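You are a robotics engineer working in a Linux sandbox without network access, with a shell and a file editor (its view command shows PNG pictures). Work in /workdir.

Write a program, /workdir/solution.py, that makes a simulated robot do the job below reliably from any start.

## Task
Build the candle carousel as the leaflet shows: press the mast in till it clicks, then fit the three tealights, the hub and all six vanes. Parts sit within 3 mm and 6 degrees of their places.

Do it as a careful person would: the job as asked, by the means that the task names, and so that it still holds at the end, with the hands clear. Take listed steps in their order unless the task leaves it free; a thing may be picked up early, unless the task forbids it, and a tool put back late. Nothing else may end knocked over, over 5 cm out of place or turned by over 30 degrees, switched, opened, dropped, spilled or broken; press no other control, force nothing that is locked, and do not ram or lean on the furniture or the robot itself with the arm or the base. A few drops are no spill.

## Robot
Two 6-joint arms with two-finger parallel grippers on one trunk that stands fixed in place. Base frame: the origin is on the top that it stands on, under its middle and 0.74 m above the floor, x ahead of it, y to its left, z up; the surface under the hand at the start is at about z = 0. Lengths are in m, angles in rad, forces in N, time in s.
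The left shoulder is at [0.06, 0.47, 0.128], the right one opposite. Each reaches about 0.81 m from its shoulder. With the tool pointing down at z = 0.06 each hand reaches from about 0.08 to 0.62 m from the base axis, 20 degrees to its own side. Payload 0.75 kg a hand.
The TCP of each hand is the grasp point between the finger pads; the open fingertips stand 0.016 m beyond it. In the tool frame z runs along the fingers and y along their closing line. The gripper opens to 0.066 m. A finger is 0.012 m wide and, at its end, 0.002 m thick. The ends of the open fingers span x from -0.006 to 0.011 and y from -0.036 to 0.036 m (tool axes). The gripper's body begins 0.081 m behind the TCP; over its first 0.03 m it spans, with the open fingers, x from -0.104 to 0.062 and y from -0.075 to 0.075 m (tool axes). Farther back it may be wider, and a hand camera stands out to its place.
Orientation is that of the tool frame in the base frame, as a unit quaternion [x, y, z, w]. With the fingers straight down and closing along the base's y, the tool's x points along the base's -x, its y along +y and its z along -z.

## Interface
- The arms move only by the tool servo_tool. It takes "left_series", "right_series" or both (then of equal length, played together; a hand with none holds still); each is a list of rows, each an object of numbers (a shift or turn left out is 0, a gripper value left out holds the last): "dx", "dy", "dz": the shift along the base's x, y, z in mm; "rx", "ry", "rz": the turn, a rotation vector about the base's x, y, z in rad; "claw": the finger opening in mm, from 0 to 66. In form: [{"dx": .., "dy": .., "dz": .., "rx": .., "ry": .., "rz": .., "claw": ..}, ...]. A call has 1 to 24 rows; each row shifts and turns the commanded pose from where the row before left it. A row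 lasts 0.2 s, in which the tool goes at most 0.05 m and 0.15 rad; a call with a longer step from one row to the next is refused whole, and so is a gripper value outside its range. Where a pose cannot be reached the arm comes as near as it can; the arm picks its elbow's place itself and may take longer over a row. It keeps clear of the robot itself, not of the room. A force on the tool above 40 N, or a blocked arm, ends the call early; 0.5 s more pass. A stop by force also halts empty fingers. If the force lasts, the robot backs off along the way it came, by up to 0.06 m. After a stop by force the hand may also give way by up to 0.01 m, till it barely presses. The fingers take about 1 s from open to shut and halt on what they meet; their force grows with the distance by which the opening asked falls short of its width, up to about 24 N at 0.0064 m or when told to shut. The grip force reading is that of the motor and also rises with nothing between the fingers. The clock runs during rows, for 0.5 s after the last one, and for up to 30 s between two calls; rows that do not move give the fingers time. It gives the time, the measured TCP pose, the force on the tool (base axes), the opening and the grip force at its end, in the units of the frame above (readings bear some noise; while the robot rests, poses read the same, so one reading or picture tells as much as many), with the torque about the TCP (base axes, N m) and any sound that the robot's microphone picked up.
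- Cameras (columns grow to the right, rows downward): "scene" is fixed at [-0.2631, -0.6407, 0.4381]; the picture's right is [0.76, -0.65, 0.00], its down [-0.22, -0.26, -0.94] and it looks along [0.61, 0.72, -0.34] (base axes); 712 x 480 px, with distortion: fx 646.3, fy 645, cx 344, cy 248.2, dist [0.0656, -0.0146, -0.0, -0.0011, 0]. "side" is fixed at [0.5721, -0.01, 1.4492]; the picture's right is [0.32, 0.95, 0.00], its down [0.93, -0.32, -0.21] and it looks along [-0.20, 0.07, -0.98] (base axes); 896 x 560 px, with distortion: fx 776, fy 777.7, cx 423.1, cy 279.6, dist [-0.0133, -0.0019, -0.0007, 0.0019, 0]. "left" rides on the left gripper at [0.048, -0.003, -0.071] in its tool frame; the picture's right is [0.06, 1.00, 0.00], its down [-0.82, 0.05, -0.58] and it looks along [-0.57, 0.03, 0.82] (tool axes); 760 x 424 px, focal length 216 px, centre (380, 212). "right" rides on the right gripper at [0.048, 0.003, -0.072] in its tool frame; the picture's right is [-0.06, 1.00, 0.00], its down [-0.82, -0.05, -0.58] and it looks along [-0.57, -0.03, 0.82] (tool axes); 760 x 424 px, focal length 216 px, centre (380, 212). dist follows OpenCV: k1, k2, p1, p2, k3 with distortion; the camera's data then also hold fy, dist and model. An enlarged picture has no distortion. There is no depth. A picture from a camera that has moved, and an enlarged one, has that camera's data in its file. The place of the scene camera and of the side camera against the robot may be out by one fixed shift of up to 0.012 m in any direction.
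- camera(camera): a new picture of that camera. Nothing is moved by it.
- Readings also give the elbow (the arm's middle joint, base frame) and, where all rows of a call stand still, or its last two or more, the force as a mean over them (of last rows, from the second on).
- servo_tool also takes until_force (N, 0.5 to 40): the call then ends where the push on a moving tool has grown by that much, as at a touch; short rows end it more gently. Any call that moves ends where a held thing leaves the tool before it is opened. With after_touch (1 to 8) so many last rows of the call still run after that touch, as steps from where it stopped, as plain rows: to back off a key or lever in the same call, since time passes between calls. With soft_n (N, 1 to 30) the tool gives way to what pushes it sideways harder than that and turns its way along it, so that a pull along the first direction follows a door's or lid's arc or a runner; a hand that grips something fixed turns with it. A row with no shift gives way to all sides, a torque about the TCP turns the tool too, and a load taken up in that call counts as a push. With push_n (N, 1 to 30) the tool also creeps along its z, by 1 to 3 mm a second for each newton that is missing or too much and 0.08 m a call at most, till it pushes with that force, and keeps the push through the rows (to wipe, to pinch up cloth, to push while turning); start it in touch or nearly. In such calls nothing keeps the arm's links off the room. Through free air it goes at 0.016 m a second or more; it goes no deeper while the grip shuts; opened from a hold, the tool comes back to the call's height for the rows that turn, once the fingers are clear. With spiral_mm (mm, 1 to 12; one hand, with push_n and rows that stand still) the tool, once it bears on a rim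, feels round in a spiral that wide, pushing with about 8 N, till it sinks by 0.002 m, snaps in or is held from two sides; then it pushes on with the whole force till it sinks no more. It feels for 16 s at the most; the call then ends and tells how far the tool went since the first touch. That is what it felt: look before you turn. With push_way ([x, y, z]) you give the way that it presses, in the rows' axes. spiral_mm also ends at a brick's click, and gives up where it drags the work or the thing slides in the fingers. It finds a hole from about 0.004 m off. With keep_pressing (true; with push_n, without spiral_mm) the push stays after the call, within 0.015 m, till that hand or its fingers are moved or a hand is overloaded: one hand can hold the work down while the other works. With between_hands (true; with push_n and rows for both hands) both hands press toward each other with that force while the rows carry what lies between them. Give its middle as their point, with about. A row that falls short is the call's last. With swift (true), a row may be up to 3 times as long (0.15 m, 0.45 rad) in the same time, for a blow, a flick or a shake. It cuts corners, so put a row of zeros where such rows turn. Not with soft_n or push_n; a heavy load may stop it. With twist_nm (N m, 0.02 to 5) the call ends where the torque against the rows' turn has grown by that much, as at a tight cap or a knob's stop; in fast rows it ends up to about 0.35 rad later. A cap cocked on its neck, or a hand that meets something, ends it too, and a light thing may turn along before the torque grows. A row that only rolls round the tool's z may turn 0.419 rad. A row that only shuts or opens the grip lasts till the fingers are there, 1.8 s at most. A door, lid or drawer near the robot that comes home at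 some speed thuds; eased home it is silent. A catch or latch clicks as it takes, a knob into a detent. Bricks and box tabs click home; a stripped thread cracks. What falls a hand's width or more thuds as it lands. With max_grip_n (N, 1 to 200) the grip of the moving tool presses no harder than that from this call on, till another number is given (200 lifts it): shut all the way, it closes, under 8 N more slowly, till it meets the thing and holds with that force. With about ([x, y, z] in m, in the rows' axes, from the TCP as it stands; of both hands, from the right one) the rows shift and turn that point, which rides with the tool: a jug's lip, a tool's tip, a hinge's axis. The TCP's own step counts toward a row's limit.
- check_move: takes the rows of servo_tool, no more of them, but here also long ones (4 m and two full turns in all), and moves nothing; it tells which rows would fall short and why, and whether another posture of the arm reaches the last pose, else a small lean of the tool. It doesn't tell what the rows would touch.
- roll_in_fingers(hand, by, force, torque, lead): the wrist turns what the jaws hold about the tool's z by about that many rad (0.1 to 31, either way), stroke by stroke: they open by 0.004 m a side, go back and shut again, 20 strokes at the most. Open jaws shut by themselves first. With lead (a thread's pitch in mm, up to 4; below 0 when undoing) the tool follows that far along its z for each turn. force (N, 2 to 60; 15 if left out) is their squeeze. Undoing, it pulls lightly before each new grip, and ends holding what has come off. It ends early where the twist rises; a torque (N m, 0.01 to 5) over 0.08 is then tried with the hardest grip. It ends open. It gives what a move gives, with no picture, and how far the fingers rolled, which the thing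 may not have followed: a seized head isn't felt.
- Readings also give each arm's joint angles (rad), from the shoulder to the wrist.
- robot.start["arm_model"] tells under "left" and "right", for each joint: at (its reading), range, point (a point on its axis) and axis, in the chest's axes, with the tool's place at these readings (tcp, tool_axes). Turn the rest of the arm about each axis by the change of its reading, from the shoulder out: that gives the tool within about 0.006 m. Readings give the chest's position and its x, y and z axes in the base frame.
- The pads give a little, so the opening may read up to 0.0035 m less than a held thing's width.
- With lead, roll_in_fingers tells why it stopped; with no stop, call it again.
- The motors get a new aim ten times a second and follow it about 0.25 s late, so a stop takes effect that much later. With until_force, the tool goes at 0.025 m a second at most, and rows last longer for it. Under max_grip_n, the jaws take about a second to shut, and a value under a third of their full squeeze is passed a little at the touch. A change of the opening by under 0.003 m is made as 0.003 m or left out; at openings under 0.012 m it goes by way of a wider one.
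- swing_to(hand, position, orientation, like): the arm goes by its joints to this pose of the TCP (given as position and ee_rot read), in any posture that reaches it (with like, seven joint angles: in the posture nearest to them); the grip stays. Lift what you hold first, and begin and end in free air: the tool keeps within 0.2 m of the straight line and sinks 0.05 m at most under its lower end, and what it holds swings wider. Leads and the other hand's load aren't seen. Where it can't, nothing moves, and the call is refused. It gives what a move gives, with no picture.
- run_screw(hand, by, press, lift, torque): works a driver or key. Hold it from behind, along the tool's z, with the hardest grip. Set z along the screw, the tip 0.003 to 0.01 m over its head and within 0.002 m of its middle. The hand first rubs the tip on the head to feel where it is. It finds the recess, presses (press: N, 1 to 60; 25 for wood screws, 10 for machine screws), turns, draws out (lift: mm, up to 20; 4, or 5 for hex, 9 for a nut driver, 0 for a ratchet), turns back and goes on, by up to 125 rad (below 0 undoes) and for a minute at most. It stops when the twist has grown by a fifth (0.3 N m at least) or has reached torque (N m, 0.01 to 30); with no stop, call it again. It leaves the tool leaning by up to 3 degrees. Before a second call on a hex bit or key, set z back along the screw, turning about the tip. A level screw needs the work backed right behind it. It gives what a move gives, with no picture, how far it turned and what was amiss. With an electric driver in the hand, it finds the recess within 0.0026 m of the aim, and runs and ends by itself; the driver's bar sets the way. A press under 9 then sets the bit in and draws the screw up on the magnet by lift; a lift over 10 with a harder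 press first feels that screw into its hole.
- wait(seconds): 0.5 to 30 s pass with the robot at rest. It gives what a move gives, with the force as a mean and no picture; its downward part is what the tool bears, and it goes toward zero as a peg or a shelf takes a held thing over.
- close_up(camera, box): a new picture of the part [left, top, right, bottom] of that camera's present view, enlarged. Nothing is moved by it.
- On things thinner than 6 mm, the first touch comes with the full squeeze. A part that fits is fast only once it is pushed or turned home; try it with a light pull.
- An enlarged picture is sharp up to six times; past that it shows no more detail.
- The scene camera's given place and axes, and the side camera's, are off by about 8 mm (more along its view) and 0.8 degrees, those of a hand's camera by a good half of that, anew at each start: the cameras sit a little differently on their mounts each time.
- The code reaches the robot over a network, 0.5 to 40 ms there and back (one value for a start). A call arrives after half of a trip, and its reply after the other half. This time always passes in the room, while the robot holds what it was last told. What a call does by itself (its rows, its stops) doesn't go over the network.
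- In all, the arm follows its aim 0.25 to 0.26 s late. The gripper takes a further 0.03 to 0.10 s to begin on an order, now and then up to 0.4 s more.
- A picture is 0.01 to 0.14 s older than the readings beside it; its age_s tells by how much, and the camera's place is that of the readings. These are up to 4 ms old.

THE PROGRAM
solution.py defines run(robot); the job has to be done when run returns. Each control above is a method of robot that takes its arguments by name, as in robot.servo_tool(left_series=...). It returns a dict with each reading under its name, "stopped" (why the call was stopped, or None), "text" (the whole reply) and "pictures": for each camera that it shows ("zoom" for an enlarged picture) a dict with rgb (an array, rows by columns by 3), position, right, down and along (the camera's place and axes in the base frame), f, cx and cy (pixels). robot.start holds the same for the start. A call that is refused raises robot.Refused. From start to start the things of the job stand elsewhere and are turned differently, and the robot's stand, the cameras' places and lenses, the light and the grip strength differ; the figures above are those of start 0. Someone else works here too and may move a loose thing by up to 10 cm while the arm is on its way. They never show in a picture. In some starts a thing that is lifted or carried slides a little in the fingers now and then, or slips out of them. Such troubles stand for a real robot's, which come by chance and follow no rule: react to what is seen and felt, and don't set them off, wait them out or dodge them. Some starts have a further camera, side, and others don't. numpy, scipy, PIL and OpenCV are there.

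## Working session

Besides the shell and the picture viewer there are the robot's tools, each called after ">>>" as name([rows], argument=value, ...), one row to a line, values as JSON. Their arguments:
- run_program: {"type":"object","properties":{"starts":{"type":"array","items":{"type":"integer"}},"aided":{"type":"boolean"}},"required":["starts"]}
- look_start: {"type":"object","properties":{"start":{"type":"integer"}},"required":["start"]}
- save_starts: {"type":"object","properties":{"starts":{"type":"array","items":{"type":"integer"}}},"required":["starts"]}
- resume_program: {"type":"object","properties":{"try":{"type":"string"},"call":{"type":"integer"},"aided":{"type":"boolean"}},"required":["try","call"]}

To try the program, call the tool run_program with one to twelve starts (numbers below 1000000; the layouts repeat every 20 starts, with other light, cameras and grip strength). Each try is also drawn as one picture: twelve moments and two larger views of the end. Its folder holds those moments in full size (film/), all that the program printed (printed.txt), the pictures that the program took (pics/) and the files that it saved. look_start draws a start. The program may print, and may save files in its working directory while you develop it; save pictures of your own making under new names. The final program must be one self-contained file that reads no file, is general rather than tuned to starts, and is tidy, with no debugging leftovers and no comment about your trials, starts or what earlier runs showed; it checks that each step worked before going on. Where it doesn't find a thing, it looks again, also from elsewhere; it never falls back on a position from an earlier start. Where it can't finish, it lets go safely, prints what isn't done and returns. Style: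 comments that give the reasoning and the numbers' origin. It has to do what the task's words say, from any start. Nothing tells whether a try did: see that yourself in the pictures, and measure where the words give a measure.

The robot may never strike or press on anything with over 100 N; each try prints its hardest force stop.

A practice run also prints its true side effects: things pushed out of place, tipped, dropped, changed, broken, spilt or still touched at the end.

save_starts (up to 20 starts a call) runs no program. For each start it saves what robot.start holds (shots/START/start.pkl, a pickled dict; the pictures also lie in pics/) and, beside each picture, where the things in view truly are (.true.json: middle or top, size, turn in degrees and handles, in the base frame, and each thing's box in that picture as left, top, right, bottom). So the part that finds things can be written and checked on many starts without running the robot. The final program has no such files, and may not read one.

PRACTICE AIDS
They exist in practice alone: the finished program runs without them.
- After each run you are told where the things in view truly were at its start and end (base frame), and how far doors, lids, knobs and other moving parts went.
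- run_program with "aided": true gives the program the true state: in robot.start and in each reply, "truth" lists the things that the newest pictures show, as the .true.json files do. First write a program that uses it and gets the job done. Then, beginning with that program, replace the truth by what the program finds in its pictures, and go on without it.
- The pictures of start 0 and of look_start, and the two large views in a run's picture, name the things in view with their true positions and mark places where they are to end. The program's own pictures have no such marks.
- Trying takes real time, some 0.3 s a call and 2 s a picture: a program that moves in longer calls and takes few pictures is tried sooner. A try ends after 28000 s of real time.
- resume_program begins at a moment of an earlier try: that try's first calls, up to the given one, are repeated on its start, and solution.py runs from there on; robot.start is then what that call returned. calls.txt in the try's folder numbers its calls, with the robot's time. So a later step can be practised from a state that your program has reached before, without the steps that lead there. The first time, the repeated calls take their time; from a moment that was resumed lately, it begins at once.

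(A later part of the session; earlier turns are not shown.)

>>> run_program(starts=[146,147,148,149,150,151,152,153,154,155,156,157], aided=true)

```text
start 146: the program ran to its end; ended at 558 s after 361 calls; force stops 0; side effects: none; picture: runs/035_start146/film.png
truly, at the start (base frame, m): red heart tealight middle [0.312, 0.403, 0.021], turned -160.0 degrees; red heart tealight middle [0.113, 0.245, 0.012], turned 101.0 degrees; red heart tealight middle [0.227, 0.192, 0.021], turned -19.0 degrees; fan hub middle [0.375, 0.311, 0.026], turned -174.0 degrees; petal vane middle [0.203, 0.047, 0.008], turned -88.0 degrees; petal vane middle [0.358, -0.095, 0.029], turned -90.0 degrees; petal vane middle [0.543, -0.061, 0.017], turned -85.0 degrees; petal vane middle [0.225, -0.232, 0.018], turned -10.0 degrees; petal vane middle [0.409, -0.221, 0.023], turned -147.0 degrees; petal vane middle [0.544, -0.197, 0.01], turned -105.0 degrees; brass mast middle [0.443, 0.23, 0.088], turned -90.0 degrees; carousel base middle [0.363, 0.08, 0.019], turned -90.0 degrees; teal work board middle [0.373, 0.08, 0.014], turned -90.0 degrees; candle carousel leaflet middle [0.645, 0.097, 0.133], turned -90.0 degrees
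truly, at the end (base frame, m): red heart tealight middle [0.388, 0.037, 0.035], turned 30.0 degrees; red heart tealight middle [0.389, 0.123, 0.035], turned 151.0 degrees; red heart tealight middle [0.313, 0.08, 0.035], turned -92.0 degrees; fan hub middle [0.363, 0.08, 0.161], turned 35.0 degrees; petal vane middle [0.307, 0.106, 0.161], turned 155.0 degrees; petal vane middle [0.368, 0.019, 0.161], turned -85.0 degrees; petal vane middle [0.358, 0.141, 0.161], turned 95.0 degrees; petal vane middle [0.418, 0.054, 0.161], turned -25.0 degrees; petal vane middle [0.312, 0.045, 0.161], turned -145.0 degrees; petal vane middle [0.413, 0.115, 0.161], turned 35.0 degrees; brass mast middle [0.363, 0.08, 0.09], turned 148.0 degrees; carousel base middle [0.363, 0.08, 0.019], turned -90.0 degrees; teal work board middle [0.373, 0.08, 0.014], turned -90.0 degrees

start 147: the program ran to its end; ended at 739 s after 480 calls; force stops 0; side effects: none; picture: runs/035_start147/film.png
truly, at the start (base frame, m): red heart tealight middle [0.144, -0.078, 0.012], turned -174.0 degrees; red heart tealight middle [0.199, 0.052, 0.017], turned 73.0 degrees; red heart tealight middle [0.274, 0.324, 0.021], turned 37.0 degrees; fan hub middle [0.424, 0.323, 0.026], turned 48.0 degrees; petal vane middle [0.278, -0.197, 0.017], turned -23.0 degrees; petal vane middle [0.358, -0.195, 0.029], turned -90.0 degrees; petal vane middle [0.437, -0.148, 0.03], turned 25.0 degrees; petal vane middle [0.206, -0.297, 0.012], turned 1.0 degrees; petal vane middle [0.543, -0.357, 0.01], turned -117.0 degrees; petal vane middle [0.387, -0.326, 0.019], turned 161.0 degrees; brass mast middle [0.443, 0.13, 0.088], turned -90.0 degrees; carousel base middle [0.363, -0.02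, 0.019], turned -90.0 degrees; teal work board middle [0.373, -0.02, 0.014], turned -90.0 degrees; candle carousel leaflet middle [0.649, -0.04, 0.133], turned -89.0 degrees
truly, at the end (base frame, m): red heart tealight middle [0.313, -0.019, 0.035], turned -89.0 degrees; red heart tealight middle [0.389, 0.022, 0.035], turned 150.0 degrees; red heart tealight middle [0.389, -0.062, 0.035], turned 30.0 degrees; fan hub middle [0.363, -0.02, 0.161], turned -20.0 degrees; petal vane middle [0.305, 0.001, 0.161], turned 160.0 degrees; petal vane middle [0.41, 0.019, 0.161], turned 40.0 degrees; petal vane middle [0.421, -0.041, 0.161], turned -20.0 degrees; petal vane middle [0.374, -0.081, 0.161], turned -80.0 degrees; petal vane middle [0.353, 0.04, 0.161], turned 100.0 degrees; petal vane middle [0.315, -0.059, 0.161], turned -140.0 degrees; brass mast middle [0.363, -0.02, 0.09], turned -88.0 degrees

start 148: the program ran to its end; ended at 729 s after 442 calls; force stops 0; side effects: none; picture: runs/035_start148/film.png
truly, at the start (base frame, m): red heart tealight middle [0.312, 0.23, 0.021], turned 159.0 degrees; red heart tealight middle [0.207, 0.019, 0.019], turned 103.0 degrees; red heart tealight middle [0.22, 0.192, 0.021], turned -121.0 degrees; fan hub middle [0.37, 0.357, 0.026], turned 119.0 degrees; petal vane middle [0.191, -0.265, 0.007], turned -111.0 degrees; petal vane middle [0.358, -0.196, 0.029], turned -90.0 degrees; petal vane middle [0.434, -0.174, 0.03], turned 168.0 degrees; petal vane middle [0.191, -0.123, 0.014], turned 148.0 degrees; petal vane middle [0.506, -0.296, 0.018], turned 90.0 degrees; petal vane middle [0.417, -0.376, 0.018], turned -141.0 degrees; brass mast middle [0.443, 0.13, 0.088], turned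 -90.0 degrees; carousel base middle [0.363, -0.02, 0.019], turned -90.0 degrees; teal work board middle [0.373, -0.02, 0.014], turned -90.0 degrees; candle carousel leaflet middle [0.64, -0.02, 0.133], turned -90.0 degrees
truly, at the end (base frame, m): red heart tealight middle [0.389, 0.023, 0.035], turned 150.0 degrees; red heart tealight middle [0.314, -0.02, 0.035], turned -90.0 degrees; red heart tealight middle [0.389, -0.063, 0.035], turned 30.0 degrees; fan hub middle [0.363, -0.02, 0.161], turned -84.0 degrees; petal vane middle [0.357, 0.041, 0.161], turned 96.0 degrees; petal vane middle [0.37, -0.081, 0.161], turned -84.0 degrees; petal vane middle [0.314, -0.056, 0.161], turned -144.0 degrees; petal vane middle [0.413, 0.016, 0.161], turned 36.0 degrees; petal vane middle [0.42, -0.045, 0.161], turned -24.0 degrees; petal vane middle [0.307, 0.005, 0.161], turned 156.0 degrees; brass mast middle [0.363, -0.02, 0.09], turned -87.0 degrees

start 149: the program ran to its end; ended at 552 s after 356 calls; force stops 0; side effects: none; picture: runs/035_start149/film.png
truly, at the start (base frame, m): red heart tealight middle [0.314, 0.326, 0.021], turned -172.0 degrees; red heart tealight middle [0.243, 0.198, 0.021], turned 84.0 degrees; red heart tealight middle [0.263, 0.47, 0.021], turned 111.0 degrees; fan hub middle [0.39, 0.39, 0.026], turned -36.0 degrees; petal vane middle [0.263, -0.155, 0.019], turned -178.0 degrees; petal vane middle [0.358, -0.095, 0.029], turned -90.0 degrees; petal vane middle [0.499, -0.082, 0.019], turned -110.0 degrees; petal vane middle [0.219, -0.287, 0.016], turned -40.0 degrees; petal vane middle [0.365, -0.266, 0.019], turned -67.0 degrees; petal vane middle [0.466, -0.253, 0.019], turned 103.0 degrees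; brass mast middle [0.443, 0.23, 0.088], turned -90.0 degrees; carousel base middle [0.363, 0.08, 0.019], turned -90.0 degrees; teal work board middle [0.373, 0.08, 0.014], turned -90.0 degrees; candle carousel leaflet middle [0.645, 0.055, 0.133], turned -90.0 degrees
truly, at the end (base frame, m): red heart tealight middle [0.389, 0.124, 0.035], turned 151.0 degrees; red heart tealight middle [0.313, 0.079, 0.035], turned -91.0 degrees; red heart tealight middle [0.389, 0.036, 0.035], turned 30.0 degrees; fan hub middle [0.363, 0.08, 0.161], turned 97.0 degrees; petal vane middle [0.356, 0.141, 0.161], turned 97.0 degrees; petal vane middle [0.313, 0.044, 0.161], turned -143.0 degrees; petal vane middle [0.307, 0.105, 0.161], turned 157.0 degrees; petal vane middle [0.37, 0.019, 0.161], turned -83.0 degrees; petal vane middle [0.412, 0.117, 0.161], turned 37.0 degrees; petal vane middle [0.419, 0.056, 0.161], turned -23.0 degrees; brass mast middle [0.363, 0.08, 0.09], turned 145.0 degrees; carousel base middle [0.363, 0.08, 0.019], turned -90.0 degrees

start 150: the program ran to its end; ended at 696 s after 444 calls; force stops 0; side effects: none; picture: runs/035_start150/film.png
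truly, at the start (base frame, m): red heart tealight middle [0.26, 0.397, 0.021], turned -166.0 degrees; red heart tealight middle [0.162, -0.015, 0.012], turned -156.0 degrees; red heart tealight middle [0.203, 0.336, 0.018], turned 30.0 degrees; fan hub middle [0.459, 0.356, 0.026], turned 133.0 degrees; petal vane middle [0.284, -0.084, 0.019], turned -18.0 degrees; petal vane middle [0.447, -0.181, 0.015], turned -52.0 degrees; petal vane middle [0.491, 0.224, 0.019], turned 75.0 degrees; petal vane middle [0.292, -0.347, 0.019], turned -109.0 degrees; petal vane middle [0.342, -0.225, 0.023], turned -82.0 degrees; petal vane middle [0.452, -0.296, 0.019], turned 62.0 degrees; brass mast middle [0.443, 0.18, 0.088], turned -90.0 degrees; carousel base middle [0.363, 0.03, 0.019], turned -90.0 degrees; teal work board middle [0.373, 0.03, 0.014], turned -90.0 degrees; candle carousel leaflet middle [0.64, 0.03, 0.133], turned -90.0 degrees
truly, at the end (base frame, m): red heart tealight middle [0.388, -0.012, 0.035], turned 31.0 degrees; red heart tealight middle [0.389, 0.073, 0.035], turned 150.0 degrees; red heart tealight middle [0.313, 0.029, 0.035], turned -91.0 degrees; fan hub middle [0.363, 0.03, 0.161], turned -79.0 degrees; petal vane middle [0.305, 0.05, 0.161], turned 161.0 degrees; petal vane middle [0.374, -0.03, 0.161], turned -79.0 degrees; petal vane middle [0.409, 0.07, 0.161], turned 41.0 degrees; petal vane middle [0.421, 0.01, 0.161], turned -20.0 degrees; petal vane middle [0.316, -0.01, 0.161], turned -139.0 degrees; petal vane middle [0.352, 0.091, 0.161], turned 101.0 degrees; brass mast middle [0.363, 0.03, 0.09], turned 178.0 degrees

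start 151: the program ran to its end; ended at 766 s after 462 calls; force stops 0; side effects: none; picture: runs/035_start151/film.png
truly, at the start (base frame, m): red heart tealight middle [0.22, 0.034, 0.021], turned -121.0 degrees; red heart tealight middle [0.207, -0.034, 0.019], turned 144.0 degrees; red heart tealight middle [0.268, 0.32, 0.021], turned 42.0 degrees; fan hub middle [0.467, 0.288, 0.026], turned 25.0 degrees; petal vane middle [0.162, -0.294, 0.011], turned 144.0 degrees; petal vane middle [0.387, -0.208, 0.019], turned -3.0 degrees; petal vane middle [0.498, -0.183, 0.019], turned -64.0 degrees; petal vane middle [0.208, -0.379, 0.014], turned 146.0 degrees; petal vane middle [0.404, -0.383, 0.018], turned -3.0 degrees; petal vane middle [0.483, -0.298, 0.019], turned 135.0 degrees; brass mast middle [0.443, 0.13, 0.088], turned -90.0 degrees; carousel base middle [0.363, -0.02, 0.019], turned -90.0 degrees; teal work board middle [0.373, -0.02, 0.014], turned -90.0 degrees; candle carousel leaflet middle [0.646, -0.008, 0.133], turned -89.0 degrees
truly, at the end (base frame, m): red heart tealight middle [0.389, -0.063, 0.035], turned 30.0 degrees; red heart tealight middle [0.314, -0.021, 0.035], turned -91.0 degrees; red heart tealight middle [0.388, 0.023, 0.035], turned 149.0 degrees; fan hub middle [0.363, -0.02, 0.161], turned 27.0 degrees; petal vane middle [0.308, -0.047, 0.161], turned -153.0 degrees; petal vane middle [0.367, 0.041, 0.161], turned 87.0 degrees; petal vane middle [0.418, 0.008, 0.161], turned 27.0 degrees; petal vane middle [0.414, -0.054, 0.161], turned -34.0 degrees; petal vane middle [0.312, 0.014, 0.161], turned 146.0 degrees; petal vane middle [0.359, -0.081, 0.161], turned -93.0 degrees; brass mast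 middle [0.363, -0.02, 0.09], turned -86.0 degrees

start 152: the program ran to its end; ended at 714 s after 444 calls; force stops 0; side effects: none; picture: runs/035_start152/film.png
truly, at the start (base frame, m): red heart tealight middle [0.201, 0.192, 0.017], turned -84.0 degrees; red heart tealight middle [0.23, 0.031, 0.021], turned 94.0 degrees; red heart tealight middle [0.293, 0.327, 0.021], turned -54.0 degrees; fan hub middle [0.473, 0.203, 0.026], turned -167.0 degrees; petal vane middle [0.188, -0.094, 0.016], turned 110.0 degrees; petal vane middle [0.425, -0.209, 0.019], turned -27.0 degrees; petal vane middle [0.465, -0.154, 0.023], turned 159.0 degrees; petal vane middle [0.209, -0.33, 0.014], turned 161.0 degrees; petal vane middle [0.426, -0.367, 0.019], turned 86.0 degrees; petal vane middle [0.486, -0.412, 0.014], turned -106.0 degrees; brass mast middle [0.443, 0.13, 0.088], turned -90.0 degrees; carousel base middle [0.363, -0.02, 0.019], turned -90.0 degrees; teal work board middle [0.373, -0.02, 0.014], turned -90.0 degrees; candle carousel leaflet middle [0.651, -0.021, 0.133], turned -90.0 degrees
truly, at the end (base frame, m): red heart tealight middle [0.314, -0.019, 0.035], turned -90.0 degrees; red heart tealight middle [0.388, 0.023, 0.035], turned 150.0 degrees; red heart tealight middle [0.388, -0.063, 0.035], turned 30.0 degrees; fan hub middle [0.363, -0.02, 0.161], turned -89.0 degrees; petal vane middle [0.362, 0.041, 0.161], turned 91.0 degrees; petal vane middle [0.309, 0.01, 0.161], turned 151.0 degrees; petal vane middle [0.31, -0.051, 0.161], turned -149.0 degrees; petal vane middle [0.416, -0.051, 0.161], turned -29.0 degrees; petal vane middle [0.364, -0.082, 0.161], turned -89.0 degrees; petal vane middle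 [0.416, 0.011, 0.161], turned 31.0 degrees; brass mast middle [0.363, -0.02, 0.09], turned -87.0 degrees

start 153: the program ran to its end; ended at 627 s after 415 calls; force stops 0; side effects: none; picture: runs/035_start153/film.png
truly, at the start (base frame, m): red heart tealight middle [0.204, 0.257, 0.018], turned 175.0 degrees; red heart tealight middle [0.116, 0.147, 0.012], turned -18.0 degrees; red heart tealight middle [0.26, 0.141, 0.021], turned -170.0 degrees; fan hub middle [0.456, 0.3, 0.026], turned -105.0 degrees; petal vane middle [0.204, -0.344, 0.012], turned -138.0 degrees; petal vane middle [0.358, -0.195, 0.029], turned -90.0 degrees; petal vane middle [0.436, -0.168, 0.029], turned -104.0 degrees; petal vane middle [0.2, -0.235, 0.012], turned -34.0 degrees; petal vane middle [0.358, -0.32, 0.029], turned -90.0 degrees; petal vane middle [0.445, -0.279, 0.02], turned -82.0 degrees; brass mast middle [0.443, 0.13, 0.088], turned -90.0 degrees; carousel base middle [0.363, -0.02, 0.019], turned -90.0 degrees; teal work board middle [0.373, -0.02, 0.014], turned -90.0 degrees; candle carousel leaflet middle [0.641, -0.022, 0.133], turned -90.0 degrees
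truly, at the end (base frame, m): red heart tealight middle [0.389, -0.062, 0.035], turned 31.0 degrees; red heart tealight middle [0.389, 0.022, 0.035], turned 149.0 degrees; red heart tealight middle [0.313, -0.02, 0.035], turned -90.0 degrees; fan hub middle [0.363, -0.02, 0.161], turned -37.0 degrees; petal vane middle [0.356, -0.081, 0.161], turned -97.0 degrees; petal vane middle [0.306, -0.043, 0.161], turned -157.0 degrees; petal vane middle [0.314, 0.017, 0.161], turned 143.0 degrees; petal vane middle [0.412, -0.057, 0.161], turned -37.0 degrees; petal vane middle [0.42, 0.004, 0.161], turned 23.0 degrees; petal vane middle [0.371, 0.041, 0.161], turned 83.0 degrees; brass mast middle [0.363, -0.02, 0.09], turned -83.0 degrees

start 154: the program ran to its end; ended at 688 s after 455 calls; force stops 0; side effects: none; picture: runs/035_start154/film.png
truly, at the start (base frame, m): red heart tealight middle [0.232, 0.32, 0.021], turned 32.0 degrees; red heart tealight middle [0.164, -0.07, 0.021], turned -171.0 degrees; red heart tealight middle [0.159, 0.17, 0.02], turned 34.0 degrees; fan hub middle [0.425, 0.175, 0.026], turned -167.0 degrees; petal vane middle [0.159, -0.306, 0.01], turned 69.0 degrees; petal vane middle [0.308, -0.245, 0.029], turned -90.0 degrees; petal vane middle [0.387, -0.191, 0.021], turned -4.0 degrees; petal vane middle [0.261, -0.436, 0.015], turned 99.0 degrees; petal vane middle [0.469, -0.311, 0.019], turned 168.0 degrees; petal vane middle [0.381, -0.415, 0.019], turned -134.0 degrees; brass mast middle [0.393, 0.08, 0.088], turned -90.0 degrees; carousel base middle [0.313, -0.07, 0.019], turned -90.0 degrees; teal work board middle [0.323, -0.07, 0.014], turned -90.0 degrees; candle carousel leaflet middle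 [0.603, -0.059, 0.133], turned -90.0 degrees
truly, at the end (base frame, m): red heart tealight middle [0.339, -0.113, 0.035], turned 30.0 degrees; red heart tealight middle [0.263, -0.069, 0.035], turned -90.0 degrees; red heart tealight middle [0.338, -0.026, 0.035], turned 149.0 degrees; fan hub middle [0.313, -0.07, 0.161], turned 17.0 degrees; petal vane middle [0.299, -0.13, 0.161], turned -103.0 degrees; petal vane middle [0.254, -0.088, 0.161], turned -163.0 degrees; petal vane middle [0.326, -0.01, 0.161], turned 77.0 degrees; petal vane middle [0.358, -0.112, 0.161], turned -43.0 degrees; petal vane middle [0.372, -0.052, 0.161], turned 17.0 degrees; petal vane middle [0.268, -0.028, 0.161], turned 137.0 degrees; brass mast middle [0.313, -0.07, 0.09], turned -84.0 degrees; carousel base middle [0.313, -0.07, 0.019], turned -90.0 degrees; teal work board middle [0.323, -0.07, 0.014], turned -90.0 degrees

start 155: the program ran to its end; ended at 767 s after 457 calls; force stops 0; side effects: none; picture: runs/035_start155/film.png
truly, at the start (base frame, m): red heart tealight middle [0.237, 0.24, 0.021], turned 18.0 degrees; red heart tealight middle [0.233, 0.002, 0.021], turned -135.0 degrees; red heart tealight middle [0.305, 0.12, 0.021], turned -97.0 degrees; fan hub middle [0.411, 0.323, 0.026], turned 88.0 degrees; petal vane middle [0.225, -0.088, 0.02], turned 58.0 degrees; petal vane middle [0.428, 0.206, 0.018], turned 73.0 degrees; petal vane middle [0.502, -0.225, 0.019], turned -99.0 degrees; petal vane middle [0.179, -0.224, 0.008], turned -125.0 degrees; petal vane middle [0.311, -0.37, 0.019], turned 119.0 degrees; petal vane middle [0.438, -0.421, 0.014], turned -89.0 degrees; brass mast middle [0.443, 0.13, 0.088],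 turned -90.0 degrees; carousel base middle [0.363, -0.02, 0.019], turned -90.0 degrees; teal work board middle [0.373, -0.02, 0.014], turned -90.0 degrees; candle carousel leaflet middle [0.648, -0.029, 0.133], turned -90.0 degrees
truly, at the end (base frame, m): red heart tealight middle [0.388, -0.062, 0.035], turned 31.0 degrees; red heart tealight middle [0.314, -0.019, 0.035], turned -90.0 degrees; red heart tealight middle [0.388, 0.023, 0.035], turned 149.0 degrees; fan hub middle [0.363, -0.02, 0.161], turned -87.0 degrees; petal vane middle [0.309, 0.008, 0.161], turned 153.0 degrees; petal vane middle [0.415, 0.014, 0.161], turned 33.0 degrees; petal vane middle [0.36, 0.042, 0.161], turned 93.0 degrees; petal vane middle [0.366, -0.081, 0.161], turned -87.0 degrees; petal vane middle [0.418, -0.048, 0.161], turned -27.0 degrees; petal vane middle [0.312, -0.053, 0.161], turned -147.0 degrees; brass mast middle [0.363, -0.02, 0.09], turned -87.0 degrees

start 156: the program ran to its end; ended at 716 s after 483 calls; force stops 0; side effects: none; picture: runs/035_start156/film.png
truly, at the start (base frame, m): red heart tealight middle [0.22, 0.023, 0.021], turned -108.0 degrees; red heart tealight middle [0.252, 0.453, 0.021], turned -26.0 degrees; red heart tealight middle [0.307, 0.231, 0.021], turned -178.0 degrees; fan hub middle [0.488, 0.31, 0.026], turned 12.0 degrees; petal vane middle [0.283, -0.102, 0.017], turned 3.0 degrees; petal vane middle [0.397, -0.069, 0.018], turned 107.0 degrees; petal vane middle [0.465, -0.07, 0.019], turned 87.0 degrees; petal vane middle [0.271, -0.198, 0.029], turned 144.0 degrees; petal vane middle [0.339, -0.323, 0.014], turned -104.0 degrees; petal vane middle [0.475, -0.194, 0.019], turned 120.0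 degrees; brass mast middle [0.443, 0.23, 0.088], turned -90.0 degrees; carousel base middle [0.363, 0.08, 0.019], turned -90.0 degrees; teal work board middle [0.373, 0.08, 0.014], turned -90.0 degrees; candle carousel leaflet middle [0.644, -0.017, 0.133], turned -91.0 degrees
truly, at the end (base frame, m): red heart tealight middle [0.313, 0.081, 0.035], turned -91.0 degrees; red heart tealight middle [0.389, 0.037, 0.035], turned 30.0 degrees; red heart tealight middle [0.388, 0.123, 0.035], turned 150.0 degrees; fan hub middle [0.363, 0.08, 0.161], turned 155.0 degrees; petal vane middle [0.307, 0.105, 0.161], turned 155.0 degrees; petal vane middle [0.419, 0.054, 0.161], turned -25.0 degrees; petal vane middle [0.413, 0.115, 0.161], turned 35.0 degrees; petal vane middle [0.313, 0.045, 0.161], turned -145.0 degrees; petal vane middle [0.357, 0.141, 0.161], turned 95.0 degrees; petal vane middle [0.369, 0.019, 0.161], turned -85.0 degrees; brass mast middle [0.363, 0.08, 0.09], turned 143.0 degrees; carousel base middle [0.363, 0.08, 0.019], turned -90.0 degrees; teal work board middle [0.373, 0.08, 0.014], turned -90.0 degrees

start 157: the program ran to its end; ended at 551 s after 383 calls; force stops 0; side effects: none; picture: runs/035_start157/film.png
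truly, at the start (base frame, m): red heart tealight middle [0.248, 0.265, 0.021], turned 141.0 degrees; red heart tealight middle [0.264, 0.36, 0.021], turned 72.0 degrees; red heart tealight middle [0.153, 0.243, 0.018], turned 89.0 degrees; fan hub middle [0.327, 0.253, 0.026], turned -90.0 degrees; petal vane middle [0.11, -0.003, 0.011], turned 154.0 degrees; petal vane middle [0.308, -0.196, 0.029], turned -90.0 degrees; petal vane middle [0.454, 0.111, 0.019], turned -92.0 degrees; petal vane middle [0.199, -0.335, 0.019], turned 142.0 degrees; petal vane middle [0.387, -0.287, 0.03], turned 17.0 degrees; petal vane middle [0.407, -0.394, 0.014], turned -148.0 degrees; brass mast middle [0.393, 0.13, 0.088], turned -90.0 degrees; carousel base middle [0.313, -0.02, 0.019], turned -90.0 degrees; teal work board middle [0.323, -0.02, 0.014], turned -90.0 degrees; candle carousel leaflet middle [0.59, -0.02, 0.133], turned -90.0 degrees
truly, at the end (base frame, m): red heart tealight middle [0.264, -0.02, 0.035], turned -90.0 degrees; red heart tealight middle [0.336, -0.064, 0.035], turned 27.0 degrees; red heart tealight middle [0.339, 0.023, 0.035], turned 150.0 degrees; fan hub middle [0.313, -0.02, 0.161], turned 29.0 degrees; petal vane middle [0.314, 0.041, 0.161], turned 89.0 degrees; petal vane middle [0.312, -0.082, 0.161], turned -91.0 degrees; petal vane middle [0.259, -0.05, 0.161], turned -151.0 degrees; petal vane middle [0.26, 0.012, 0.161], turned 149.0 degrees; petal vane middle [0.365, -0.052, 0.161], turned -31.0 degrees; petal vane middle [0.367, 0.009, 0.161], turned 29.0 degrees; brass mast middle [0.313, -0.02, 0.09], turned -32.0 degrees
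```

```bash
cd /workdir && ls && cat dev/tr.sh && ls runs | tail -20
```

```text
dev
pics
runs
shots
solution.py
src
start0
v
#!/bin/bash
# troubles per run
for d in "$@"; do echo "== $d $(cat $d/printed.txt | head -3 | tr '\n' ' ') $(tail -1 $d/log.txt | cut -c1-24)"; grep -aE "(Trouble|Lost|Error|Timeout): |TEXT|absent|cut short" $d/log.txt | grep -av "heard: snap" | cut -c1-170 | uniq -c | head -14; done
034_start128
034_start129
034_start130
034_start131
034_start132
034_start133
034_start134
034_start135
035_start146
035_start147
035_start148
035_start149
035_start150
035_start151
035_start152
035_start153
035_start154
035_start155
035_start156
035_start157
```

```bash
cd /workdir && bash dev/tr.sh runs/035_* 2>&1 | cut -c1-220 | head -100
```

```text
== runs/035_start146   361   558 real 1001.308
      2 <run_path>.Lost: the tealight is not where it was
== runs/035_start147   480   739 real 1274.955
      1 <run_path>.Lost: the hub is not where it was
== runs/035_start148   442   729 real 1350.048
      2 <run_path>.Trouble: the vane has shifted
== runs/035_start149   356   552 real 1045.903
== runs/035_start150   444   696 real 1294.426
      1 <run_path>.Lost: the tealight is not where it was
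      1 <run_path>.Trouble: a short straight move is out of reach
== runs/035_start151   462   766 real 1469.767
      2 <run_path>.Lost: the tealight is not where it was
      1 <run_path>.Trouble: the vane has shifted
== runs/035_start152   444   714 real 1322.807
== runs/035_start153   415   626 real 1109.067
      1 <run_path>.Lost: the vane is not where it was
== runs/035_start154   455   688 real 1238.589
      1 <run_path>.Trouble: the vane has shifted
== runs/035_start155   457   767 real 1418.884
      1 <run_path>.Lost: the vane is not where it was
== runs/035_start156   483   716 real 1296.333
      1 <run_path>.Lost: the hub is not where it was
== runs/035_start157   383   551 real 975.5042
```

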